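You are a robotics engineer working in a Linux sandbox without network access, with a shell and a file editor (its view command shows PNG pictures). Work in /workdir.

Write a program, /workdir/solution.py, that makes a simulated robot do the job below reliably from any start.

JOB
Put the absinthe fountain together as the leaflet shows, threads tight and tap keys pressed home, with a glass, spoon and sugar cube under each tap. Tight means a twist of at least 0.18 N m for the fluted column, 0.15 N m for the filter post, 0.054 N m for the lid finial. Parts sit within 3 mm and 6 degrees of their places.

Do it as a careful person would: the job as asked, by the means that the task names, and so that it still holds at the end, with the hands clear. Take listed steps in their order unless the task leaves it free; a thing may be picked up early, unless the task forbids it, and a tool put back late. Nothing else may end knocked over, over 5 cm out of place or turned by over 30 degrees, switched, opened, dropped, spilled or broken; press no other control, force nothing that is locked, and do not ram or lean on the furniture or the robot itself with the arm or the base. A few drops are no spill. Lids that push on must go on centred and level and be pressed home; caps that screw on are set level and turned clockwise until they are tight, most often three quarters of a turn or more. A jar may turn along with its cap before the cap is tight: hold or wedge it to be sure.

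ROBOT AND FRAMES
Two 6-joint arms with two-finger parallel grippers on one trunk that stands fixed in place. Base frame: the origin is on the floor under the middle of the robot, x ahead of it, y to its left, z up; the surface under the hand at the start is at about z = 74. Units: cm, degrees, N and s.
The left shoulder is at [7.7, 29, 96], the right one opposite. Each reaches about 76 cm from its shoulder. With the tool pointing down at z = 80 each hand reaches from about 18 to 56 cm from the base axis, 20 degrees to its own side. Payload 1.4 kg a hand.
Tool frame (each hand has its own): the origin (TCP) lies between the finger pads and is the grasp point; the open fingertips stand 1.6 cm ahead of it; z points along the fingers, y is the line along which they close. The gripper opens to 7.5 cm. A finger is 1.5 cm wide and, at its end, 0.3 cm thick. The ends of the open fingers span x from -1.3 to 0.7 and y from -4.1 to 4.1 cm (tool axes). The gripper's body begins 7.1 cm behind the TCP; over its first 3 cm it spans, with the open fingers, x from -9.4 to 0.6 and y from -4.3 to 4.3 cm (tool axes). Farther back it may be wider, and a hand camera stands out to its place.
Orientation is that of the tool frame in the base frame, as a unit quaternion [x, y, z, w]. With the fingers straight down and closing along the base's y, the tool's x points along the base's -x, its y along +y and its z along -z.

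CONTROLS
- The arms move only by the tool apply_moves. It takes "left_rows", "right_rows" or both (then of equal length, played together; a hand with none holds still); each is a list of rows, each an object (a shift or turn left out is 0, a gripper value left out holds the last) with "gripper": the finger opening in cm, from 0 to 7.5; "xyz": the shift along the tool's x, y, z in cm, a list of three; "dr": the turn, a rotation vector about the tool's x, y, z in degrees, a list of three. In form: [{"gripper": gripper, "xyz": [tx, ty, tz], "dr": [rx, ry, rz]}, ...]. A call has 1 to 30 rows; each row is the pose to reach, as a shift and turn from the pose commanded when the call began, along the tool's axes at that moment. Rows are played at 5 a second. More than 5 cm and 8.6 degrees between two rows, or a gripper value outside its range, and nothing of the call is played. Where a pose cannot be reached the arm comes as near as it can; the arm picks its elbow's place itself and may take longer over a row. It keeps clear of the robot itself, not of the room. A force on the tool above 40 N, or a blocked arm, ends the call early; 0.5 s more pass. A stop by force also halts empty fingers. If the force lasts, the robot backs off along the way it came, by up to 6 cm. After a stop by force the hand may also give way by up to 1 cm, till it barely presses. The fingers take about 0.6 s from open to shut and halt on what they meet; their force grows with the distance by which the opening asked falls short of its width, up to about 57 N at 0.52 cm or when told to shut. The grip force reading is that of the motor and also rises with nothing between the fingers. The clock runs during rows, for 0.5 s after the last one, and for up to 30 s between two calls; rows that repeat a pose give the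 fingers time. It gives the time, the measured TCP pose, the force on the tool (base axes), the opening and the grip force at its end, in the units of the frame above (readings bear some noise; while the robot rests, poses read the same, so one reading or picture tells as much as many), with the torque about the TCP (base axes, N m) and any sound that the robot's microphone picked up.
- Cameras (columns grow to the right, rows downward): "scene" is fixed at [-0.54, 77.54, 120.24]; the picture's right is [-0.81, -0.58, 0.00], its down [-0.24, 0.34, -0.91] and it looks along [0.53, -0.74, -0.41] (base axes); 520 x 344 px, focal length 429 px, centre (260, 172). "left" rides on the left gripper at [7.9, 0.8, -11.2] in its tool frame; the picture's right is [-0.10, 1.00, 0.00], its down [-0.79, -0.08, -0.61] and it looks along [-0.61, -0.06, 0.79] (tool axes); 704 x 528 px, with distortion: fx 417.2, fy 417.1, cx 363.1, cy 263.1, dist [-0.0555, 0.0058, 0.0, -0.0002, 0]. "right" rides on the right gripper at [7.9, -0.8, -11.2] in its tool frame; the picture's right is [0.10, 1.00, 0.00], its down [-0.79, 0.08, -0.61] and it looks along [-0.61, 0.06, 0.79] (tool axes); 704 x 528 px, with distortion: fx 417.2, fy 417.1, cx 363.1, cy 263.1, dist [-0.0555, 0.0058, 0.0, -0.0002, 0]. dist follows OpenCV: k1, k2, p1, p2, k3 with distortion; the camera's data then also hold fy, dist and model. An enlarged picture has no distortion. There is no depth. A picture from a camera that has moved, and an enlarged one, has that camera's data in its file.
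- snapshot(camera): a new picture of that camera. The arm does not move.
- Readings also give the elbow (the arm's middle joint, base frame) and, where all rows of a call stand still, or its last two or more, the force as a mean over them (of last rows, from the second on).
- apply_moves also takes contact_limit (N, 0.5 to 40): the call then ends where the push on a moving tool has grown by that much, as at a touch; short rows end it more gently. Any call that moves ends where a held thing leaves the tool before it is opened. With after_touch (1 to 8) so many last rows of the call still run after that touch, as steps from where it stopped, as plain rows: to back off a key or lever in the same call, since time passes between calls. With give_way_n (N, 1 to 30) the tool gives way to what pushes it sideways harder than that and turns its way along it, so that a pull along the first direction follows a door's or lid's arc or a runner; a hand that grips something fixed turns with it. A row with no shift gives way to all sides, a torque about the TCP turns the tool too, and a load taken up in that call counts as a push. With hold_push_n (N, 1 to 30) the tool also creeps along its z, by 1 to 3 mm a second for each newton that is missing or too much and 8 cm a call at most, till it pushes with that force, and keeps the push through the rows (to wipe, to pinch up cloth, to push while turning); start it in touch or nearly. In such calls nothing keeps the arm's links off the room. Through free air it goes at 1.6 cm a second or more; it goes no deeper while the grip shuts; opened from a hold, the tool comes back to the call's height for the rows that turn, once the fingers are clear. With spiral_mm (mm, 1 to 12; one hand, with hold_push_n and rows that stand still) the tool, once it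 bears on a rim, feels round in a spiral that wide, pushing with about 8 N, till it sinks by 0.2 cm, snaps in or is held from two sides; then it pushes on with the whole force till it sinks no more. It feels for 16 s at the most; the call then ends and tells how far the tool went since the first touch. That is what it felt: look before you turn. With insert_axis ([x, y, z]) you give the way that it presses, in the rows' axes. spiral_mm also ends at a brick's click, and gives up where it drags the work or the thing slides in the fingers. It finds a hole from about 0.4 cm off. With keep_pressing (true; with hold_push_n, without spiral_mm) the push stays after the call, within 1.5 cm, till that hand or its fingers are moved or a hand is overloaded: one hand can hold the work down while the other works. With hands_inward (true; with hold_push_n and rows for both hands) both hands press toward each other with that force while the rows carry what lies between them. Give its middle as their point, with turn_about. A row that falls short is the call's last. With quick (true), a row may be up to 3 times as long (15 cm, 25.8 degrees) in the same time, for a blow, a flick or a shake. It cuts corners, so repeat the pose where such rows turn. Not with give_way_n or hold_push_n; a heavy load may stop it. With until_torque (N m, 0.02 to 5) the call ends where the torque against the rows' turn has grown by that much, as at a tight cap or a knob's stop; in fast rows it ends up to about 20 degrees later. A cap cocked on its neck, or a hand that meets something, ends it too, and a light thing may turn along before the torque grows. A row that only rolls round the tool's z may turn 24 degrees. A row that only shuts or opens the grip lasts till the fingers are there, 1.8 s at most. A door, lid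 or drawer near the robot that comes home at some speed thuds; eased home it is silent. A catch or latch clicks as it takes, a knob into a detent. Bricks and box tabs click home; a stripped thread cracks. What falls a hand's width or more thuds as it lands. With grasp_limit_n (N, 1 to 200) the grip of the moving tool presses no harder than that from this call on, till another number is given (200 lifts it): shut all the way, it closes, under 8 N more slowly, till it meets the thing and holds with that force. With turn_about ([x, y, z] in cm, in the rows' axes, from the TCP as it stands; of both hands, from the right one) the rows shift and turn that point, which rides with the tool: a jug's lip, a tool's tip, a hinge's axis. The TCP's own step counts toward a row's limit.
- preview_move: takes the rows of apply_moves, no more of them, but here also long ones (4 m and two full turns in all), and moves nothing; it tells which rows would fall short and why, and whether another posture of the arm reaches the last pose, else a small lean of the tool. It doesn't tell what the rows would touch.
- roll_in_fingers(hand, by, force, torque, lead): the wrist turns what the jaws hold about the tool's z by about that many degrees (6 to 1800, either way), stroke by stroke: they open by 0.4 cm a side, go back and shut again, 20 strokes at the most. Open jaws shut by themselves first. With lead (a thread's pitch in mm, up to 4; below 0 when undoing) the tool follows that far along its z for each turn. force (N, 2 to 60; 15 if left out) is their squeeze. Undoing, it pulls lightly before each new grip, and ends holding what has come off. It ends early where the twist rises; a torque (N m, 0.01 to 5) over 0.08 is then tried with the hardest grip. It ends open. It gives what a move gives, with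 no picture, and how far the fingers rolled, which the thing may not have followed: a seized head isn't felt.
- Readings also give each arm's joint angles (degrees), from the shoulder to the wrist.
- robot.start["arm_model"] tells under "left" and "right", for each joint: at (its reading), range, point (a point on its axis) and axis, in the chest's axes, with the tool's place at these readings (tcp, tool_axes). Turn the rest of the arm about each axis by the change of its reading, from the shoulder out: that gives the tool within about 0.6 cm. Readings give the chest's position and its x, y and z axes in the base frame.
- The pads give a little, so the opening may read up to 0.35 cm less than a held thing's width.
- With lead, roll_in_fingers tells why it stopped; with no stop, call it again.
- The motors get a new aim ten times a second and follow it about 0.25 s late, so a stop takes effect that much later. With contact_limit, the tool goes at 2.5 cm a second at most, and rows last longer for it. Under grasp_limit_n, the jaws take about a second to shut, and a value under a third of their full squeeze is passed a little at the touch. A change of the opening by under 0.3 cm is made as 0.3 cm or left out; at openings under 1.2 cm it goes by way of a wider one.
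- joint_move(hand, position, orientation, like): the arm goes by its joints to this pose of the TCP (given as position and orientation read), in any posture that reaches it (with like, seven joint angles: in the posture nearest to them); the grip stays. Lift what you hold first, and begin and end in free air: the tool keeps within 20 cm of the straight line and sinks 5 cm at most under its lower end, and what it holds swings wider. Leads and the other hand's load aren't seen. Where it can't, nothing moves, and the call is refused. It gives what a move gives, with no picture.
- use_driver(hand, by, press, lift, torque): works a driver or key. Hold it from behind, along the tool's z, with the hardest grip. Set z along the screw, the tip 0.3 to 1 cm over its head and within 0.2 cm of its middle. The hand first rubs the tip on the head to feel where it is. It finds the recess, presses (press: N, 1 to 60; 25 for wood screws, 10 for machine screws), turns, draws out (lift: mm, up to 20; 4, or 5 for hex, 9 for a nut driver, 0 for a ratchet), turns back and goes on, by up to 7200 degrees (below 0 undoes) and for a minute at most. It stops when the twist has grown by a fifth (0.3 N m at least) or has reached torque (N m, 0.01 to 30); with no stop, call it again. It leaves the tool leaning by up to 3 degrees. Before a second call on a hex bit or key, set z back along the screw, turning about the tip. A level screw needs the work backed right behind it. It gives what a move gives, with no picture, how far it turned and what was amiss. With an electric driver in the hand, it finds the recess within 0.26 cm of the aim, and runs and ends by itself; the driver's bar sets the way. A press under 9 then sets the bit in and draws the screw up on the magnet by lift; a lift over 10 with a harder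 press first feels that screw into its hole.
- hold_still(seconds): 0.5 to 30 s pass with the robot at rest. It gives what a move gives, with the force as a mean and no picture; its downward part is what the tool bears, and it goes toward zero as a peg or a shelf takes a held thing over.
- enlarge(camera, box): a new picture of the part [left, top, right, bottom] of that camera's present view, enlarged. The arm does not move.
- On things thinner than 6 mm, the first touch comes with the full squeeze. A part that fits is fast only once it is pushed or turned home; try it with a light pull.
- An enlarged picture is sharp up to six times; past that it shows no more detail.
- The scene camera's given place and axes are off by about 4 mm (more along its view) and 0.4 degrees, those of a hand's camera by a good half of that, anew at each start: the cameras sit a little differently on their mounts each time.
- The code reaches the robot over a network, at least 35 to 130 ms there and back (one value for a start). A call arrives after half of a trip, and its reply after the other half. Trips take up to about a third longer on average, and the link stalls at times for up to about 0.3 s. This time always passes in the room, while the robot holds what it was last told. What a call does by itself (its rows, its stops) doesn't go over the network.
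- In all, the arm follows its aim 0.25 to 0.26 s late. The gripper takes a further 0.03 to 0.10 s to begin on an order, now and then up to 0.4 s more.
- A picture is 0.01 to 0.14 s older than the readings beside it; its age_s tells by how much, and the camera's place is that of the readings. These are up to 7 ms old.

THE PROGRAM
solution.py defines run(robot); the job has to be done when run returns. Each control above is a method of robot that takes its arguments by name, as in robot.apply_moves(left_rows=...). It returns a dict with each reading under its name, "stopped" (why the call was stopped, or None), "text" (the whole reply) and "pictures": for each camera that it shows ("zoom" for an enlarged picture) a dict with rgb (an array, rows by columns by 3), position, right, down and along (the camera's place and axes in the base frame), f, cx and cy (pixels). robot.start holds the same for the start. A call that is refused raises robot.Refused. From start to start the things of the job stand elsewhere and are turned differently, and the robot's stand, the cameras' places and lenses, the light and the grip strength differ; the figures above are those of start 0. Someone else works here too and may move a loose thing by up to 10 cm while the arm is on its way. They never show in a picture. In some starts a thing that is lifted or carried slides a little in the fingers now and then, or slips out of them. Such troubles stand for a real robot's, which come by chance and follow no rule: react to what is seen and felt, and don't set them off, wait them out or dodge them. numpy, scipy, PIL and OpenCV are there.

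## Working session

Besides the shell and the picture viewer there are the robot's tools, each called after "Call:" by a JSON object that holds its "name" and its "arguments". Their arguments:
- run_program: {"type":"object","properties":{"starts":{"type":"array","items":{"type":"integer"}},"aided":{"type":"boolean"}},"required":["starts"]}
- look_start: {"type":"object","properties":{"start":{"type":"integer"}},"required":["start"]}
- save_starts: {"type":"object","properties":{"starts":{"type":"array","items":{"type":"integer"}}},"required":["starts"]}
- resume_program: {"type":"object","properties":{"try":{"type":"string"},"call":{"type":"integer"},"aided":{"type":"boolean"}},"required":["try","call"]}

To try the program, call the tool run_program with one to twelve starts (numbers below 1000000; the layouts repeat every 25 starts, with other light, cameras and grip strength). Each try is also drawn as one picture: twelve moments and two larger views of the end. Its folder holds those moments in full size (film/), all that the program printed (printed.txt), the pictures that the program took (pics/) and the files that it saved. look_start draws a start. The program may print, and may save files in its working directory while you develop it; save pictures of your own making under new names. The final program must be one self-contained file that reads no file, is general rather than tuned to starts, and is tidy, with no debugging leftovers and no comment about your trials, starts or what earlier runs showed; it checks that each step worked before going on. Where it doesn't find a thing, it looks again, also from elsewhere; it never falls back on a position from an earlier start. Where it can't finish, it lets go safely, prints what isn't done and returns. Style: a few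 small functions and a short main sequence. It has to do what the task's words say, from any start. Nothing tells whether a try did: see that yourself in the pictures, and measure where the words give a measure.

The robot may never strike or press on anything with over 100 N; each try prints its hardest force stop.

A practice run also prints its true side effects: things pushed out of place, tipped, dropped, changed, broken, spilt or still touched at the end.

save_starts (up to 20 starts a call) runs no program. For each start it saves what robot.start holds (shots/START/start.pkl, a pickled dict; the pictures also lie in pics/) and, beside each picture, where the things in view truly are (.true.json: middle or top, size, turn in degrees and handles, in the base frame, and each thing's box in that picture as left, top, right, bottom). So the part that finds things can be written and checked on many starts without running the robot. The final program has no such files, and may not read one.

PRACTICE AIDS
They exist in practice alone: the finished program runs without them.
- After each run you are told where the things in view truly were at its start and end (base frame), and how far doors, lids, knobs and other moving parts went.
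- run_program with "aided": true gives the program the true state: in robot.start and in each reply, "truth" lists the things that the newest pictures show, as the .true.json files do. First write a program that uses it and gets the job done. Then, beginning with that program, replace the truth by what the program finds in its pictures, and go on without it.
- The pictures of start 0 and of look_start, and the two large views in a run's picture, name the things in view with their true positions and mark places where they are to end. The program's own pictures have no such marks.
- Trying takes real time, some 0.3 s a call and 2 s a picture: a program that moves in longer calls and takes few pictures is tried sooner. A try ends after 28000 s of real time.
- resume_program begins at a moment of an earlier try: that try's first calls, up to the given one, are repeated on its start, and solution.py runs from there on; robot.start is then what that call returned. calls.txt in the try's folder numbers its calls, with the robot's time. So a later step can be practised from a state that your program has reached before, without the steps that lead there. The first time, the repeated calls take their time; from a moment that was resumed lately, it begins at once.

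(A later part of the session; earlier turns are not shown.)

```bash
cd /workdir && cat tools/brief.sh
grep -n "MISHAP\|CHECKPOINT\|next_move" runs/037_start1/log.txt | cut -c1-200 | head -30
```

```text
#!/bin/bash
# brief.sh RUN [from] [to]
awk -F'[][]' -v a=${2:-0} -v b=${3:-99999} '$2>=a && $2<=b' runs/$1/log.txt | grep -E "MISHAP|FETCHED|next_move|off |weight|lower|feel|carry |TEXT h|TEXT.*(reach|leant|force|left the)|FAILED|strokes|stroke |find_again|is_there|seek|press|CHECK" | grep -v "^ " | cut -c1-130 | sed -E 's/lower to //; s/lateral //; s/^\[[0-9]+\] stroke Tz ([-0-9.]+) h ([-0-9.]+)[0-9]/\1:\2/; s/\(([0-9]\.[0-9]{2})[0-9]+/(\1/; s/  +/ /g' | paste -sd'|' | sed 's/CHECKPOINT \([a-z]*\)|/CK \1\n/g'
26:[50] CHECKPOINT stock
28:[50] next_move foot right fit pitch 55 merit -0.0 to goal
67:[78] CHECKPOINT foot
68:[78] next_move column right fit pitch 44 merit -0.0 to goal
110:[111] CHECKPOINT column
155:[169] CHECKPOINT columndone
156:[169] next_move knop right fit pitch 55 merit -0.0 to goal
230:[208] MISHAP the knop is not where it should be ['attempt', 'mount', 'mount', 'carry', 'deliver', 'confirm']
611:    carry(world, next_move(world, part))
```

```bash
cd /workdir && sed -n '1,60p' runs/037_start1/log.txt | cut -c1-170; echo ...; sed -n '156,262p' runs/037_start1/log.txt | cut -c1-170
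```

```text
[4] travel right to [ 24. -42. 103.] miss [ 0.06  0.03 -0.02] 0.5deg
[6] travel left to [ 24.  42. 103.] miss [ 0.03 -0.08 -0.16] 0.2deg
[7] travel left to [ 44.   4. 100.] miss [-0.04  0.26  0.08] 0.5deg
[9] travel left to [ 28.  -4. 100.] miss [ 0.05 -0.15 -0.13] 0.5deg
[11] travel left to [ 20.   4. 100.] miss [-0.08  0.04  0.09] 0.4deg
[13] travel left to [ 36.  14. 106.] miss [0.04 0.06 0.16] 0.0deg
[15] travel left to [ 44.  28. 100.] miss [-0.09 -0.15 -0.3 ] 0.3deg
[17] travel left to [ 48.  28. 104.] miss [ 0.01  0.03 -0.08] 0.4deg
[19] travel left to [ 44.  28. 100.] miss [0.08 0.09 0.04] 0.3deg
[21] travel left to [ 36.  28. 100.] miss [-0.11 -0.26 -0.1 ] 0.4deg
[23] travel left to [ 20.  36. 100.] miss [0.03 0.15 0.14] 0.6deg
[25] travel left to [ 32.  44. 100.] miss [-0.18 -0.15 -0.22] 0.9deg
[27] travel left to [ 24.  42. 103.] miss [ 0.1  -0.06  0.12] 0.6deg
[28] travel right to [ 44.  -4. 100.] miss [ 0.13 -0.2  -0.07] 0.4deg
[30] travel right to [ 28.   4. 100.] miss [ 0.01  0.05 -0.01] 0.2deg
[32] travel right to [ 20.  -4. 100.] miss [-0.14  0.07  0.  ] 0.3deg
[34] travel right to [ 36. -14. 106.] miss [-0.08 -0.11 -0.1 ] 0.3deg
[36] travel right to [ 44. -28. 100.] miss [-0.04 -0.07 -0.17] 0.1deg
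[38] travel right to [ 48. -28. 104.] miss [0.04 0.01 0.02] 0.3deg
[40] travel right to [ 44. -28. 100.] miss [ 0.02 -0.11  0.06] 0.2deg
[42] travel right to [ 36. -28. 100.] miss [0.08 0.09 0.07] 0.5deg
[45] travel right to [ 20. -36. 100.] miss [-0.02 -0.02  0.11] 0.2deg
[47] travel right to [ 32. -44. 100.] miss [-0.17  0.2  -0.15] 0.6deg
[49]   see scene plinth 0.64 n=381 shift [-0.21  0.85 -0.4 ] turn 0.5
[50] stock [('plinth', [60.0, -18.8, 74.0], 0), ('leaflet', [68.7, -30.0, 74.0], 0), ('rack', [31.9, 14.3, 74.0], 1), ('spoon', [30.8, -39.3, 75.5], 0), ('spoon', [36.2, 
[50] CHECKPOINT stock
[50] FETCHED
[50] next_move foot right fit pitch 55 merit -0.0 to goal
[51] travel left to [55.97 -7.42 84.27] miss [0.5  0.2  0.31] 0.6deg
[52] travel right to [39.54 -9.4  80.24] miss [ 0.14 -0.04 -0.01] 0.3deg
[53]   see right foot 0.62 n=197 shift [-0.07 -0.    0.1 ] turn 0.2
[54] slide right miss [ 0.02 -0.   -0.06] 0.5deg (1.0,) F[-6.8 -2.9  2.9]
[55]   see right foot 0.60 n=199 shift [-0.04 -0.01  0.06] turn 0.1
[56] slide right miss [ 0.08 -0.02 -0.13] 0.2deg (1.0,) F[-0.7 -0.4  0.4]
[57] grip right (0, 25) -> 2.54 26.2N
[58] grip right (0,) -> 2.54 26.2N
[59] slide right miss [0.27 0.18 0.13] 0.5deg (0.5,) F[-0.8  0.4 -2.4]
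[60]   see right foot 0.58 n=188 shift [-0.08  0.02  0.08] turn 0.8
[60] weight foot 1.18 in hand off [-1.01  0.6   0.07 -0.27 -0.26  0.06]
[61] travel right to [ 59.67 -18.79  82.28] miss [0.13 0.   0.22] 0.4deg
[62]   see right plinth 0.82 n=39 shift [-0.06 -0.08 -0.02] turn 0.3
[62]   see right foot 0.53 n=188 shift [-0.   -0.01  0.05] turn 0.3
[63]   see left plinth 0.60 n=126 shift [-0.04 -0.05  0.03] turn 0.2
[63]   see left foot 0.62 n=145 shift [-0.09  0.13 -0.  ] turn 0.9
[64]   see scene plinth 0.66 n=177 shift [-0.01 -0.   -0.26] turn 0.1
[64]   see scene foot 0.58 n=156 shift [-0.05 -0.07 -0.47] turn 0.1
[65] slide right miss [ 0.13 -0.04  0.24] 0.5deg (1.0,) F[0.  0.2 0.5]
[66] slide right miss [0.06 0.02 0.17] 0.3deg (1.0,) F[-3.6 -0.5 -1.9]
[67] slide right miss [0.05 0.08 0.03] 0.2deg (1.0,) F[-11.4  -2.4  -0.6]
[68] slide right miss [-0.    0.04 -0.  ] 0.1deg (1.0,) F[ 2.5  0.5 -1.5]
[69]   see right plinth 0.83 n=32 shift [ 0.1  -0.02  0.01] turn 0.1
[69]   see right foot 0.53 n=188 shift [-0.   -0.02  0.06] turn 0.2
[70]   see left plinth 0.63 n=90 shift [-0.01 -0.02  0.03] turn 0.1
[70]   see left foot 0.57 n=163 shift [0.01 0.01 0.03] turn 0.3
[70] align [ 0.06 -0.08  0.01  0.04 -0.03  0.02]
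[71] slide right miss [-0.02 -0.09  0.03] 0.2deg (0.25, 0) F[-0.9 -0.2 -1.4]
[71] lower to 2.70 () got 2.73 lateral [ 0.01 -0.11]
[72] slide right miss [-0.04 -0.    0.07] 0.2deg (0.4, 0.7) F[ 0.4 -0.7  1.1]
[72] lower to 0.00 (0.7, 0.4) got 0.07 lateral [-0.05 -0.02]
[74] grip right (3.44,) -> 3.44 0.0N
...
[169] next_move knop right fit pitch 55 merit -0.0 to goal
[170] travel left to [ 54.01   0.13 102.39] miss [ 0.12 -0.06 -0.6 ] 0.6deg
[172] travel right to [36.41 -0.61 79.29] miss [-0.05 -0.49 -0.19] 0.4deg
[173]   see right knop 0.69 n=99 shift [-0.06  0.03  0.07] turn 0.3
[174] slide right miss [-0.04 -0.07  0.13] 0.2deg (1.0,) F[-1.2 -1.4  1.2]
[175]   see right knop 0.69 n=97 shift [-0.05  0.04  0.05] turn 0.1
[176] slide right miss [0.01 0.05 0.1 ] 0.3deg (1.0,) F[-1.1 -1.2  1.4]
[177] grip right (0, 15) -> 3.11 12.9N
[178] grip right (0,) -> 3.11 13.4N
[179] slide right miss [0.06 0.11 0.14] 0.4deg (0.5,) F[-1.6  0.  -1.7]
[180]   see right knop 0.66 n=96 shift [0.02 0.07 0.12] turn 0.5
[180] weight knop -0.24 in hand off [-0.18  0.83 -0.38 -0.17 -0.18 -0.17]
[181] travel right to [ 59.62 -18.85  98.08] miss [0.03 0.13 0.12] 0.5deg
[182]   see right column 0.78 n=42 shift [-0.03 -0.06 -0.03] turn 0.0
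[182]   see right knop 0.69 n=96 shift [-0.01 -0.01  0.14] turn 0.3
[183]   see left column 0.56 n=37 shift [ 0.2  -0.07 -0.08] turn 0.2
[183]   see left knop 0.31 n=71 shift [-0.26  0.3   0.05] turn 0.1
[184]   see scene column 0.65 n=65 shift [ 0. -0.  0.] turn 0.1
[184]   see scene knop 0.62 n=69 shift [-0.23 -0.07 -0.2 ] turn 1.0
[185] slide right miss [-0.03  0.08  0.15] 0.2deg (1.0,) F[-4.2 -0.7 -2.6]
[186] slide right miss [ 0.01 -0.03 -0.11] 0.1deg (1.0,) F[5.7 2.  1.9]
[187] slide right miss [-0.09 -0.07 -0.07] 0.4deg (1.0,) F[-1.1 -1.1 -0.8]
[188] slide right miss [0.   0.07 0.14] 0.2deg (1.0,) F[-1.3 -0.8 -0.4]
[189] slide right miss [0.04 0.13 0.08] 0.2deg (1.0,) F[-2.7 -0.7 -1.5]
[190]   see right column 0.79 n=29 shift [0.05 0.   0.  ] turn 0.1
[190]   see right knop 0.68 n=97 shift [-0.   -0.01  0.09] turn 0.3
[191]   see left column 0.62 n=38 shift [ 0.01 -0.04 -0.01] turn 0.1
[191]   see left knop 0.31 n=75 shift [-0.07  0.04  0.01] turn 0.1
[192] slide right miss [ 0.03 -0.   -0.01] 0.2deg (1.0,) F[8.7 1.6 2.8]
[193]   see right column 0.81 n=28 shift [ 0.01 -0.   -0.01] turn 0.1
[193]   see right knop 0.68 n=97 shift [-0.   -0.01  0.07] turn 0.2
[194]   see left column 0.58 n=38 shift [ 0.01 -0.02 -0.  ] turn 0.0
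[194]   see left knop 0.38 n=73 shift [-0.09  0.18  0.01] turn 0.1
[194] align [ 0.1   0.02  0.07 -0.01 -0.04  0.1 ]
[195] slide right miss [ 0.02 -0.03 -0.05] 0.2deg (0.25, 0) F[2.8 0.9 0.7]
[195] lower to 6.10 () got 6.05 lateral [ 0.03 -0.02]
[196] slide right miss [2.51 0.17 2.  ] 6.7deg (0.4, 0.7) F[3.9 0.2 1.4]
[196] lower to 0.00 (0.7, 0.4) got 2.05 lateral [2.27 1.56]
[197] slide right miss [2.48 0.19 1.33] 6.3deg (0.4, 2) F[12.6  2.   3. ]
[197] lower to 0.00 (2, 0.4) got 1.37 lateral [2.22 1.54]
[198] slide right miss [2.24 0.19 0.53] 5.3deg (0.4, 4) F[ 0.6  0.2 -1.3]
[198] lower to 0.00 (4, 0.4) got 0.56 lateral [1.98 1.41]
[199] feel_round 0.30 got 1.27 lateral [2.06 1.38]
[200] slide right miss [1.7  0.16 0.35] 3.6deg (0.25, 0) F[ 0.2 -0.9 -3.6]
[200] lower to 6.10 () got 6.47 lateral [1.49 1.07]
[201] feel_round 0.55 got 6.74 lateral [1.57 1.12]
[202] slide right miss [ 0.17 -0.06  0.27] 0.6deg (0.25, 0) F[2.9 0.7 1.6]
[202] lower to 6.10 () got 6.37 lateral [0.19 0.05]
[203] slide right miss [-0.18 -0.06 -0.25] 0.7deg (0.4, 0.7) F[4.3 1.6 3.7]
[203] lower to 0.00 (0.7, 0.4) got -0.25 lateral [-0.14 -0.16]
[205] TEXT heard: thud
[205] grip right (3.94,) -> 3.94 0.1N
[206] slide right miss [ 0.12 -0.    0.05] 0.1deg (0.7,) F[5.6 1.3 1. ]
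[207]   see right column 0.29 n=47 shift [ 0.18 -0.13 -0.05] turn 0.3
[207]   see right knop 0.20 n=84 shift [0.04 0.19 0.  ] turn 0.3
[208]   see left column 0.13 n=66 shift [0.   0.02 0.02] turn 0.0
[208]   see left knop 0.20 n=90 shift [-0.2  -0.31 -0.1 ] turn 1.0
[208] carry FAILED the knop is not where it should be
[208]   TRUTH marble plinth [62.9, -19.1, 76.5] -91.0 0 [74.0, 79.0]
[208]   TRUTH bell foot [62.9, -19.1, 76.7] 104.0 0 [75.6, 77.8]
[208]   TRUTH green knop [59.4, -19.3, 76.7] 18.0 17 [75.4, 78.0]
[208]   TRUTH tap crosspiece [30.1, -18.1, 75.5] -79.0 0 [74.0, 77.0]
[208]   TRUTH fountain bowl [66.0, 6.6, 78.5] -66.0 0 [74.0, 83.0]
[208]   TRUTH domed lid [46.4, 14.4, 76.2] 23.0 0 [74.0, 78.4]
[208]   TRUTH pewter saucer [43.8, -39.3, 74.7] -3.0 0 [74.0, 75.4]
[208]   TRUTH absinthe glass [44.2, -29.6, 79.2] -125.0 0 [74.0, 84.5]
[208]   TRUTH slotted spoon [30.8, -42.3, 75.6] -90.0 0 [75.5, 75.7]
[208]   TRUTH sugar cube [30.8, -52.3, 74.7] -141.0 0 [74.0, 75.5]
[208]   TRUTH pewter saucer [50.8, -51.4, 74.7] -124.0 0 [74.0, 75.4]
[208]   TRUTH absinthe glass [59.0, -41.9, 79.2] 1.0 0 [74.0, 84.5]
[208]   TRUTH slotted spoon [36.2, -42.3, 75.6] -90.0 0 [75.5, 75.7]
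[208]   TRUTH fluted column [62.9, -19.1, 86.6] -165.0 0 [77.8, 95.4]
[208]   TRUTH filter post [25.3, 5.5, 75.2] 32.0 89 [73.4, 77.1]
[208]   TRUTH lid finial [25.1, -43.0, 74.9] 105.0 103 [73.3, 76.5]
[208] MISHAP the knop is not where it should be ['attempt', 'mount', 'mount', 'carry', 'deliver', 'confirm']
[210] travel left to [ 24.  42. 103.] miss [ 0.08 -0.15  0.53] 0.8deg
[212] travel right to [ 24. -42. 103.] miss [ 0.18 -0.25  0.13] 0.4deg
[213] travel right to [ 50.68 -27.29 103.54] miss [-0.07 -0.29 -0.11] 0.9deg
[214]   see right knop 0.16 n=90 shift [-0.15 -0.11 -0.15] turn 0.2
[215] travel right to [ 48.01 -14.97 103.54] miss [-0.16  0.02  0.05] 0.2deg
[216]   see right knop 0.24 n=91 shift [ 0.12 -0.39 -0.16] turn 0.3
[216] is_there knop False [ 60.02 -18.82  88.65]
[217] travel right to [ 24. -42. 103.] miss [ 0.53 -0.22  0.11] 0.5deg
[218] travel left to [46.74  2.41 98.44] miss [0.02 0.16 0.08] 0.5deg
[220] travel left to [46.74  2.41 98.44] miss [-0.01 -0.02 -0.08] 0.2deg
[222] travel left to [46.74  2.41 98.44] miss [-0.06 -0.07  0.04] 0.3deg
[224] travel left to [46.74  2.41 98.44] miss [-0.16 -0.01 -0.29] 0.3deg
[226] travel left to [46.74  2.41 98.44] miss [ 0.03 -0.06  0.12] 0.3deg
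[227] seek knop [ 47.58 -14.25  74.  ] 0.31 5
[228] travel left to [ 24.  42. 103.] miss [ 0.1  -0.06  0.3 ] 0.9deg
[229] travel right to [ 34.88 -20.88  97.51] miss [-0.13 -0.33  0.23] 0.3deg
[230]   see right knop 0.26 n=47 shift [-0.83 -0.31 -0.34] turn 0.1
[231] travel right to [35.49 -6.57 97.51] miss [-0.21  0.09  0.03] 0.6deg
[232]   see right knop 0.26 n=68 shift [-0.39  0.34  0.43] turn 0.1
[232] is_there knop False [ 47.58 -14.25  74.  ]
[232] seek knop [ 67.38 -11.25  74.  ] 0.15 5
[233] travel right to [ 43.22 -17.1   99.18] miss [-0.02  0.34  0.25] 0.4deg
[234]   see right knop 0.18 n=77 shift [ 0.5   0.06 -0.01] turn 0.4
[235] travel right to [ 24. -42. 103.] miss [ 0.15 -0.33  0.04] 0.3deg
[236] travel left to [49.07  5.81 99.24] miss [-0.01  0.14 -0.22] 0.5deg
[237]   see left knop 0.20 n=86 shift [ 0.1  -0.01 -0.07] turn 0.3
[237] is_there knop False [ 67.38 -11.25  74.  ]
[237] travel FAILED a place is out of reach
[238] travel left to [ 25.9   -3.57 100.75] miss [ 0.09  0.02 -0.29] 0.4deg
[240] travel left to [ 18.57   5.18 100.16] miss [-0.03 -0.25  0.08] 0.3deg
[242] travel left to [ 34.48  12.05 106.18] miss [-0.1  -0.1  -0.02] 0.4deg
[244] travel left to [ 40.79  26.3  100.37] miss [ 0.04  0.19 -0.22] 0.7deg
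```

```bash
cd /workdir && grep -n "MISHAP\|CHECKPOINT\|next_move" runs/037_start7/log.txt | cut -c1-200 | tail -9; awk -F'[][]' '$2>=195 && $2<=290' runs/037_start7/log.txt | grep -v "TRUTH [^t]" | cut -c1-150 | head -120
```

```text
83:[90] CHECKPOINT foot
84:[90] next_move column left fit pitch 44 merit -0.2 to goal
125:[120] CHECKPOINT column
171:[179] CHECKPOINT columndone
172:[179] next_move knop left fit pitch 60 merit -0.2 to goal
215:[212] CHECKPOINT knop
216:[212] next_move crosspiece right fit pitch 51 merit -0.3 to goal
248:[225] MISHAP a thing slipped from the fingers ['attempt', 'mount', 'mount', 'carry', 'deliver', 'insert', 'approach', 'travel', 'follow', 'play']
623:    carry(world, next_move(world, part))
[195]   see left column 0.79 n=38 shift [ 0.06 -0.    0.02] turn 0.1
[195]   see left knop 0.67 n=87 shift [-0.   -0.    0.05] turn 0.1
[196]   see right column 0.62 n=39 shift [-0.06  0.02  0.01] turn 0.2
[196]   see right knop 0.57 n=66 shift [0.22 0.19 0.02] turn 0.2
[197]   see scene column 0.62 n=48 shift [-0.   -0.02 -0.08] turn 0.0
[197]   see scene knop 0.53 n=75 shift [-0.   -0.    0.02] turn 0.1
[198] slide left miss [ 0.01 -0.13  0.13] 0.2deg (1.0,) F[ 2.  -1.3  1.2]
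[199] slide left miss [-0.13  0.02 -0.06] 0.3deg (1.0,) F[ 5.3 -2.9  1.7]
[200] slide left miss [-0.13 -0.04 -0.08] 0.4deg (1.0,) F[-2.4  0.8 -0.7]
[201] slide left miss [-0.08  0.   -0.02] 0.2deg (1.0,) F[-4.4  2.3 -3. ]
[202] slide left miss [ 0.04 -0.04  0.04] 0.2deg (1.0,) F[ 0.9 -0.5 -0.3]
[203]   see left column 0.79 n=28 shift [-0.05  0.01  0.02] turn 0.1
[203]   see left knop 0.63 n=90 shift [-0.01 -0.01  0.08] turn 0.2
[204]   see right column 0.60 n=39 shift [-0.01 -0.02 -0.  ] turn 0.1
[204]   see right knop 0.56 n=69 shift [0.02 0.01 0.02] turn 0.0
[204] align [-0.07 -0.18  0.11  0.03  0.03  0.04]
[205] slide left miss [ 0.01  0.04 -0.16] 0.3deg (0.25, 0) F[-0.7 -0.8  1. ]
[205] lower to 6.10 () got 5.94 lateral [-0.03  0.03]
[206] slide left miss [-0.08 -0.03 -0.02] 0.2deg (0.4, 0.7) F[ 0.2 -0.2  1.8]
[206] lower to 0.00 (0.7, 0.4) got -0.02 lateral [-0.02 -0.08]
[208] grip left (4.0,) -> 3.98 0.0N
[209] slide left miss [-0.09  0.08 -0.13] 0.2deg (0.7,) F[ 1.2 -1.1 -1.5]
[210]   see left column 0.77 n=51 shift [-0.05 -0.   -0.01] turn 0.1
[210]   see left knop 0.68 n=88 shift [-0.06 -0.01  0.02] turn 1.1
[211]   see right column 0.83 n=52 shift [-0.06 -0.05 -0.07] turn 0.1
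[211]   see right knop 0.62 n=94 shift [0.04 0.01 0.04] turn 0.7
[211] carry knop off [ 0.6  -0.59  0.   -0.01  0.07  0.02]
[212] CHECKPOINT knop
[212] next_move crosspiece right fit pitch 51 merit -0.3 to goal
[214] travel left to [ 28.78  15.17 106.7 ] miss [-0.17 -0.12  0.18] 0.1deg
[215] travel right to [23.25  5.53 80.34] miss [-0.1  -0.13 -0.15] 0.6deg
[216]   see right crosspiece 0.52 n=311 shift [-0.15  0.07  0.03] turn 0.4
[217] slide right miss [-0.06 -0.18 -0.2 ] 0.4deg (1.0,) F[-1.2 -2.3  1.4]
[218] slide right miss [ 0.04 -0.04 -0.09] 0.2deg (1.0,) F[ 0.6 -0.3 -0.7]
[219]   see right crosspiece 0.52 n=310 shift [ 0.1   0.08 -0.08] turn 0.1
[220] slide right miss [-0.02 -0.08 -0.06] 0.3deg (1.0,) F[-3.3 -7.3  2.6]
[221] grip right (0, 40) -> 3.35 32.4N
[222] grip right (0,) -> 3.35 32.3N
[223] slide right miss [-0.01 -0.06 -0.15] 0.2deg (0.5,) F[-0.1 -0.1 -2.4]
[224]   see right crosspiece 0.54 n=297 shift [ 0.02  0.05 -0.04] turn 0.6
[224] weight crosspiece 1.09 in hand off [-0.22 -0.03 -0.58 -0.11  0.04  0.05]
[225] TEXT stopped in row 6 (right hand): the held thing left the tool; the commanded pose is now the measured one
[225] travel FAILED a thing slipped from the fingers
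[225] carry FAILED a thing slipped from the fingers
[225]   TRUTH tap crosspiece [20.2, 6.5, 75.7] -68.0 90 [70.6, 80.8]
[225] MISHAP a thing slipped from the fingers ['attempt', 'mount', 'mount', 'carry', 'deliver', 'insert', 'approach', 'travel', 'follow', 'play']
[227] grip right (5.0,) -> 5.05 0.0N
[228] slide right miss [ 0.01  0.05 -0.09] 0.4deg (0.7,) F[-0.9  0.6 -1.7]
[230] travel right to [ 24. -42. 103.] miss [ 0.05 -0.07  0.04] 0.7deg
[232] travel left to [ 24.  42. 103.] miss [-0.06 -0.22  0.02] 0.3deg
[234] travel right to [27.08 -3.88 99.2 ] miss [ 0.04  0.09 -0.11] 0.4deg
[236] travel right to [17.93 -2.99 99.2 ] miss [ 0.06  0.03 -0.07] 0.2deg
[238] travel right to [ 24. -42. 103.] miss [-0.06  0.24  0.05] 0.6deg
[239] travel left to [14.5   3.52 98.84] miss [ 0.39 -0.34  0.09] 0.8deg
[241] travel left to [18.05 11.61 98.84] miss [-0.15 -0.16  0.14] 0.4deg
[243] travel left to [26.82 12.59 98.84] miss [-0.07  0.15 -0.11] 0.5deg
[244] seek crosspiece [19.94  7.36 74.  ] 0.16 5
[246] travel left to [ 24.  42. 103.] miss [-0.47 -0.24 -0.03] 0.5deg
[247] travel right to [ 19.05  -1.8  100.7 ] miss [ 0.18  0.09 -0.07] 0.6deg
[248]   see right crosspiece 0.13 n=313 shift [-0.19 -0.21 -0.15] turn 2.2
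[249] travel right to [ 24. -42. 103.] miss [ 0.02  0.17 -0.14] 0.3deg
[250] travel left to [ 11.21   8.69 100.34] miss [ 0.18 -0.26 -0.22] 1.1deg
[251]   see left crosspiece 0.12 n=397 shift [-0.11  0.16  0.13] turn 2.0
[251] is_there crosspiece False [19.94  7.36 74.  ]
[251] seek crosspiece [37.14 12.76 74.  ] 0.15 5
[252] travel left to [ 30.02   7.52 100.34] miss [-0.29 -0.1   0.28] 0.5deg
[253]   see left crosspiece 0.14 n=396 shift [-0.15  0.44  0.35] turn 2.8
[255] travel left to [ 40.69  20.85 100.34] miss [ 0.02 -0.08  0.08] 0.3deg
[256]   see left crosspiece 0.12 n=357 shift [ 1.14 -0.3  -0.23] turn 2.6
[256] is_there crosspiece False [37.14 12.76 74.  ]
[257] travel left to [42.98  4.38 99.89] miss [0.37 0.   0.02] 0.4deg
[259] travel left to [ 31.85  -1.97 100.03] miss [-0.04  0.06  0.02] 0.2deg
[261] travel left to [ 21.26   4.63 100.06] miss [-0.16  0.04 -0.04] 0.2deg
[263] travel left to [ 35.64  16.67 105.18] miss [-0.16  0.07 -0.1 ] 0.6deg
[265] travel left to [ 44.01  26.61 100.19] miss [0.02 0.17 0.31] 0.6deg
[267] travel left to [ 47.99  26.94 104.1 ] miss [ 0.01  0.   -0.14] 0.4deg
[269] travel left to [ 44.1   31.26 100.49] miss [ 0.01 -0.26  0.27] 0.5deg
[271] travel left to [ 39.28  29.59 100.7 ] miss [ 0.03 -0.01 -0.11] 0.1deg
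[274] travel left to [ 22.3   37.27 100.45] miss [ 0.01 -0.09  0.1 ] 0.5deg
[276] travel left to [32.07 39.89 99.15] miss [ 0.09  0.01 -0.24] 0.5deg
[278] travel left to [ 24.  42. 103.] miss [-0.09 -0.09  0.09] 0.4deg
[279] travel right to [ 44.02  -2.98 100.52] miss [ 0.22 -0.22  0.06] 0.4deg
[281] travel right to [28.71  6.19 99.98] miss [-0.24  0.14 -0.05] 0.2deg
[283] travel right to [18.79 -3.53 99.71] miss [-0.07 -0.12  0.06] 0.4deg
[285] travel right to [ 38.8  -16.13 105.48] miss [-0.04 -0.02  0.27] 0.1deg
[287] travel right to [ 43.95 -26.37 100.11] miss [-0.05 -0.04 -0.25] 0.4deg
[289] travel right to [ 46.1  -29.34 103.91] miss [ 0.11 -0.06 -0.23] 0.1deg
```

```bash
cd /workdir && for s in 3 9; do echo == $s; n=$(grep -m1 "MISHAP a thing slipped" runs/037_start$s/log.txt | awk -F'[][]' '{print $2}'); awk -F'[][]' -v n=$n '$2>=n-5 && $2<=n+3' runs/037_start$s/log.txt | cut -c1-150 | grep -v "TRUTH.*\(plinth\|saucer\|glass\|spoon\|sugar\)"; grep "find_again\|seek" runs/037_start$s/log.txt | head -4 | cut -c1-150; done; ls runs/037_start7 | head -30; sed -n '223,228p' runs/037_start7/calls.txt | cut -c1-200
```

```text
== 3
[73] slide left miss [-0.   -0.01 -0.05] 0.1deg (1.0,) F[-1.3  0.7  1.1]
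[74] grip left (0, 25) -> 2.54 21.2N
[75] grip left (0,) -> 2.54 21.0N
[76] slide left miss [ 0.09 -0.01  0.09] 0.3deg (0.5,) F[ 0.   0.8 -3.7]
[77]   see left foot 0.57 n=178 shift [ 0.1  -0.04  0.13] turn 1.6
[77] weight foot 1.30 in hand off [ 1.38  0.12 -0.3   0.06  0.07  0.02]
[78] TEXT stopped in row 5 (left hand): the held thing left the tool; the commanded pose is now the measured one
[78] travel FAILED a thing slipped from the fingers
[78] carry FAILED a thing slipped from the fingers
[78]   TRUTH bell foot [47.2, 19.1, 75.1] 120.0 0 [74.0, 76.2]
[78]   TRUTH green knop [37.3, 8.5, 74.8] 140.0 0 [74.0, 75.6]
[78]   TRUTH tap crosspiece [31.0, -3.0, 75.5] -90.0 0 [74.0, 77.0]
[78]   TRUTH rubber gasket [36.9, -10.0, 75.6] -86.0 0 [75.4, 75.9]
[78]   TRUTH fountain bowl [58.2, 22.5, 78.5] 175.0 0 [74.0, 83.0]
[78]   TRUTH domed lid [42.3, 30.0, 76.2] -173.0 0 [74.0, 78.4]
[78]   TRUTH fluted column [30.6, 30.5, 84.6] -94.0 0 [75.8, 93.4]
[78] MISHAP a thing slipped from the fingers ['attempt', 'mount', 'mount', 'carry', 'deliver', 'insert', 'approach', 'travel', 'follow', 'play']
[80] grip left (4.6,) -> 4.55 0.1N
[81] slide left miss [ 0.08 -0.04 -0.03] 0.1deg (0.7,) F[ 2.  -1.1 -1.6]
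[48] seek rest [ 31.3 -33.2  74. ] 0.30 20
[48] seek glass [62.2  -9.6  73.92] 0.35 20
[48] seek key [36.48 14.95 75.01] 0.34 20
[48] seek key [60.12  7.65 75.01] 0.29 20
== 9
[229]   see left crosspiece 0.57 n=336 shift [ 0.04  0.07 -0.04] turn 0.1
[230] slide left miss [0.13 0.   0.08] 0.3deg (1.0,) F[1.2 1.  2.5]
[231] slide left miss [0.03 0.01 0.06] 0.1deg (1.0,) F[-0.2  0.2  0.5]
[232] grip left (0, 40) -> 3.28 35.5N
[233] grip left (0,) -> 3.28 35.3N
[234] TEXT stopped in row 4 (left hand): the held thing left the tool; the commanded pose is now the measured one
[234] slide FAILED a thing slipped from the fingers
[234] carry FAILED a thing slipped from the fingers
[234]   TRUTH bell foot [53.5, 3.6, 76.7] -88.0 0 [75.6, 77.8]
[234]   TRUTH green knop [53.5, 3.6, 89.4] 136.0 0 [88.6, 90.2]
[234]   TRUTH tap crosspiece [32.3, 1.1, 75.5] 104.0 0 [74.0, 77.0]
[234]   TRUTH rubber gasket [42.9, 4.1, 75.6] -103.0 0 [75.4, 75.9]
[234]   TRUTH fountain bowl [70.8, 19.2, 78.5] 177.0 0 [74.0, 83.0]
[234]   TRUTH domed lid [50.7, 29.9, 76.2] 162.0 0 [74.0, 78.4]
[234]   TRUTH fluted column [53.5, 3.6, 86.6] -131.0 0 [77.8, 95.4]
[234] MISHAP a thing slipped from the fingers ['attempt', 'mount', 'mount', 'carry', 'pick', 'pick', 'glide', 'glide', 'slide', 'follow', 'play']
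[236] grip left (5.0,) -> 5.00 0.1N
[237] slide left miss [0.08 0.07 0.04] 0.4deg (0.7,) F[ 0.7 -1.6 -0.9]
[49] seek key [32.12 26.65 75.01] 0.32 20
[252] seek crosspiece [32.57  0.69 74.  ] 0.56 5
[258] find_again crosspiece at [32.49  0.59 74.01] lean 0
[737] seek key [36.7  13.03 75.01] 0.53 5
again_244.pkl
again_299.pkl
again_348.pkl
again_374.pkl
again_427.pkl
again_478.pkl
again_501.pkl
again_548.pkl
again_599.pkl
again_625.pkl
again_675.pkl
again_726.pkl
calls.txt
ck_column_120.pkl
ck_columndone_179.pkl
ck_foot_90.pkl
ck_knop_212.pkl
ck_stock_61.pkl
film
film.png
first.pkl
log.txt
ov
pics
printed.txt
solution.py
223 459.1 s apply_moves
224 459.1 s enlarge
225 462.0 s apply_moves
226 462.8 s apply_moves
227 464.2 s apply_moves
228 466.2 s apply_moves
```

```bash
cd /workdir && n=$(grep -m1 "MISHAP the glass" runs/037_start5/log.txt | awk -F'[][]' '{print $2}'); echo $n; awk -F'[][]' -v n=$n '$2>=n-30 && $2<=n+3' runs/037_start5/log.txt | cut -c1-150 | grep -v "TRUTH [^as]"
```

```text
998
[968]   see right saucer 0.60 n=42 shift [0.01 0.02 0.04] turn 0.1
[968]   see right glass 0.63 n=76 shift [ 0.   -0.01 -0.09] turn 0.2
[969]   see left saucer 0.64 n=121 shift [ 0.   -0.01  0.  ] turn 0.1
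[969]   see left glass 0.45 n=76 shift [0.01 0.06 0.03] turn 0.1
[969] align [-0.2   0.15  0.24 -0.02  0.02  0.01]
[970] slide right miss [-0.07 -0.12 -0.05] 0.3deg (0.25, 0) F[-0.2 -1.7 -4.8]
[970] lower to 0.40 () got 0.35 lateral [-0.12 -0.06]
[971] slide right miss [-0.22 -0.02 -0.06] 0.3deg (0.4, 0.7) F[-1.5 -0.7  1. ]
[971] lower to 0.00 (0.7, 0.4) got -0.06 lateral [-0.23  0.12]
[973] grip right (6.760000000000001,) -> 6.75 0.1N
[974] slide right miss [ 0.02 -0.02  0.12] 0.2deg (0.7,) F[ 2.2  0.7 -2.5]
[975]   see right saucer 0.67 n=54 shift [ 0.03 -0.08 -0.23] turn 0.3
[975]   see right glass 0.47 n=198 shift [ 0.11  0.12 -0.01] turn 0.7
[976]   see left saucer 0.63 n=121 shift [0.08 0.   0.03] turn 0.1
[976]   see left glass 0.45 n=131 shift [-0.06 -0.    0.03] turn 0.1
[976] carry glass off [-0.33  0.4   0.    0.    0.12  0.11]
[977] CHECKPOINT glass
[977] next_move spoon right fit pitch 66 merit -2.0 to goal
[977] detour need 2.0 4
[978] travel left to [41.36 28.63 96.95] miss [ 1.6  -0.04 -1.47] 3.2deg
[980] travel right to [ 29.21 -34.31  79.92] miss [-0.14 -0.26 -0.39] 1.1deg
[981]   see right spoon 0.66 n=206 shift [-0.    0.01 -0.03] turn 0.3
[982]   see left spoon 0.66 n=206 shift [-0.16 -0.03 -0.02] turn 0.3
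[983] slide right miss [ 0.03 -0.16 -0.  ] 0.3deg (1.0,) F[ 1.  -0.3  1.3]
[984]   see right spoon 0.68 n=206 shift [-0.05  0.02 -0.04] turn 0.2
[985] slide right miss [-0.15 -0.15  0.1 ] 0.4deg (1.0,) F[0.1 0.1 0.7]
[986] slide right miss [ 0.09 -0.1   0.03] 0.1deg (1.0,) F[-0.1 -0.6  0.6]
[987] slide right miss [ 0.01 -0.04  0.02] 0.1deg (1.0,) F[ 1.9 -1.9 -0.6]
[988] grip right (0, 20) -> 1.30 16.4N
[989] grip right (0,) -> 1.28 17.2N
[990] slide right miss [ 0.28 -0.07  0.13] 0.5deg (0.5,) F[-0.2  0.3 -1.9]
[991]   see right spoon 0.69 n=126 shift [-0.05  0.   -0.02] turn 0.7
[991] weight spoon -0.01 in hand off [-1.4   0.17  0.02  0.1  -0.05 -0.13]
[991] detour need 2.0 4
[993] travel right to [32.85 11.01 87.42] miss [-0.48  0.24 -0.01] 1.1deg
[994]   see right glass 0.00 n=0 shift [0. 0. 0.] turn 0.0
[994]   see right spoon 0.65 n=87 shift [-0.08 -0.39  0.02] turn 4.2
[995]   see left glass 0.16 n=114 shift [-0.11  0.16  0.23] turn 0.5
[995]   see left spoon 0.70 n=129 shift [-0.13 -0.08 -0.07] turn 0.3
[996]   see scene glass 0.13 n=108 shift [ 0.02  0.16 -0.13] turn 0.1
[996]   see scene spoon 0.72 n=165 shift [-0.04 -0.07  0.01] turn 0.1
[997]   see right saucer 0.53 n=114 shift [-0.06 -0.    0.05] turn 0.0
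[997]   see right glass 0.18 n=90 shift [ 0.12 -0.06 -0.09] turn 0.1
[998]   see left saucer 0.52 n=123 shift [-0.08  0.04  0.05] turn 0.1
[998]   see left glass 0.10 n=217 shift [0.06 0.1  0.15] turn 0.6
[998] align FAILED the glass is not where it should be
[998] carry FAILED the glass is not where it should be
[998]   TRUTH absinthe glass [48.3, 12.2, 78.0] -86.0 90 [74.4, 81.6]
[998]   TRUTH slotted spoon [24.9, -27.5, 75.6] -83.0 0 [75.5, 75.7]
[998]   TRUTH sugar cube [28.5, -14.6, 74.7] -140.0 0 [74.0, 75.5]
[998]   TRUTH absinthe glass [43.8, -8.0, 80.6] 41.0 0 [75.4, 85.9]
[998]   TRUTH slotted spoon [40.5, 12.3, 86.0] -180.0 4 [85.4, 86.7]
[998]   TRUTH sugar cube [37.9, -25.3, 74.7] -151.0 0 [74.0, 75.5]
[998] MISHAP the glass is not where it should be ['attempt', 'mount', 'mount', 'carry', 'deliver', 'insert', 'align', 'confirm']
[998] Traceback (most recent call last):
```

View /workdir/runs/037_start5/film.png

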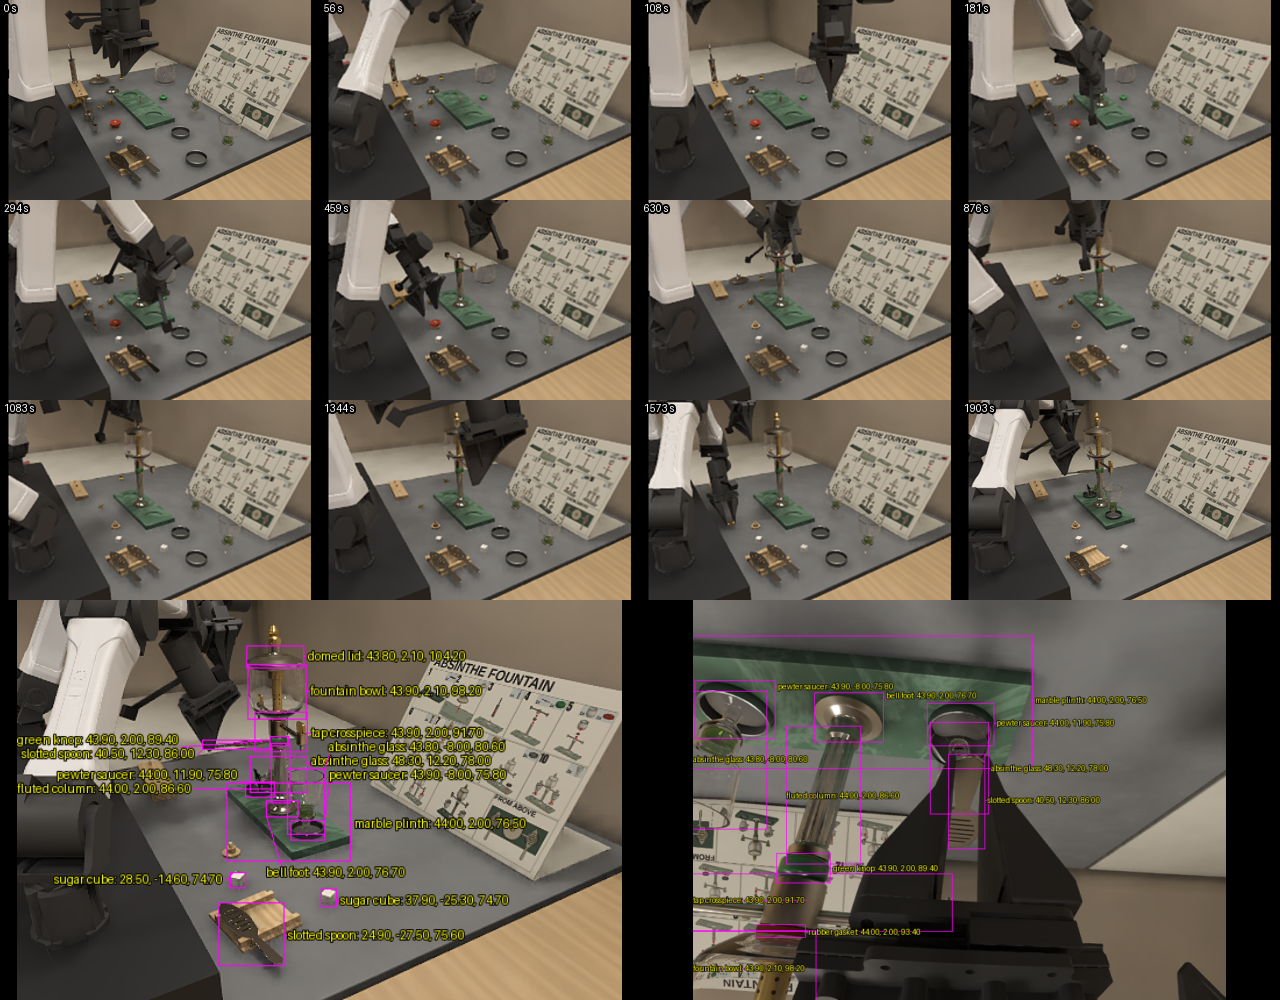

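```bash
cd /workdir && cat tools/mont.py; ls runs/037_start5/film runs/037_start5/pics | tail -22 | paste -sd' '; sed -n '976,996p' runs/037_start5/calls.txt | paste -sd'|'; cd runs/037_start5; python3 - <<'E'
import cv2,numpy as np
ims=[cv2.resize(cv2.imread(f'ov/{n:04d}.jpg'),(440,330)) for n in (976,982,991,994,995,996)]
cv2.imwrite('/workdir/tmp/a.png',np.vstack([np.hstack(ims[:3]),np.hstack(ims[3:])]))
E
```

```text
import sys, cv2, numpy as np
# usage: mont.py out cols scale files...
out, cols, sc = sys.argv[1], int(sys.argv[2]), float(sys.argv[3])
ims=[]
for f in sys.argv[4:]:
    im=cv2.imread(f)
    im=cv2.resize(im,None,fx=sc,fy=sc,interpolation=cv2.INTER_CUBIC if sc>1 else cv2.INTER_AREA)
    cv2.putText(im,f.split('/')[-1][:-4],(3,12),0,0.4,(0,255,255),1)
    ims.append(im)
h=max(i.shape[0] for i in ims); w=max(i.shape[1] for i in ims)
rows=(len(ims)+cols-1)//cols
M=np.zeros((rows*h,cols*w,3),np.uint8)
for k,i in enumerate(ims):
    M[k//cols*h:k//cols*h+i.shape[0],k%cols*w:k%cols*w+i.shape[1]]=i
cv2.imwrite(out,M)
964_zoom.json 964_zoom.png 970_zoom.json 970_zoom.png 973_zoom.json 973_zoom.png 974_zoom.json 974_zoom.png 975_zoom.json 975_zoom.png 981_zoom.json 981_zoom.png 982_zoom.json 982_zoom.png 988_zoom.json 988_zoom.png 989_zoom.json 989_zoom.png 995_zoom.json 995_zoom.png 996_zoom.json 996_zoom.png
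976 1865.8 s enlarge|977 1867.0 s hold_still|978 1872.4 s apply_moves|979 1874.2 s apply_moves|980 1880.8 s apply_moves|981 1880.9 s enlarge|982 1881.0 s enlarge|983 1882.2 s apply_moves|984 1882.3 s enlarge|985 1883.5 s apply_moves|986 1884.5 s apply_moves|987 1885.4 s apply_moves|988 1887.8 s apply_moves|989 1888.5 s apply_moves|990 1889.9 s apply_moves|991 1889.9 s enlarge|992 1896.8 s apply_moves|993 1902.7 s apply_moves|994 1902.8 s enlarge|995 1902.9 s enlarge|996 1903.0 s enlarge
```

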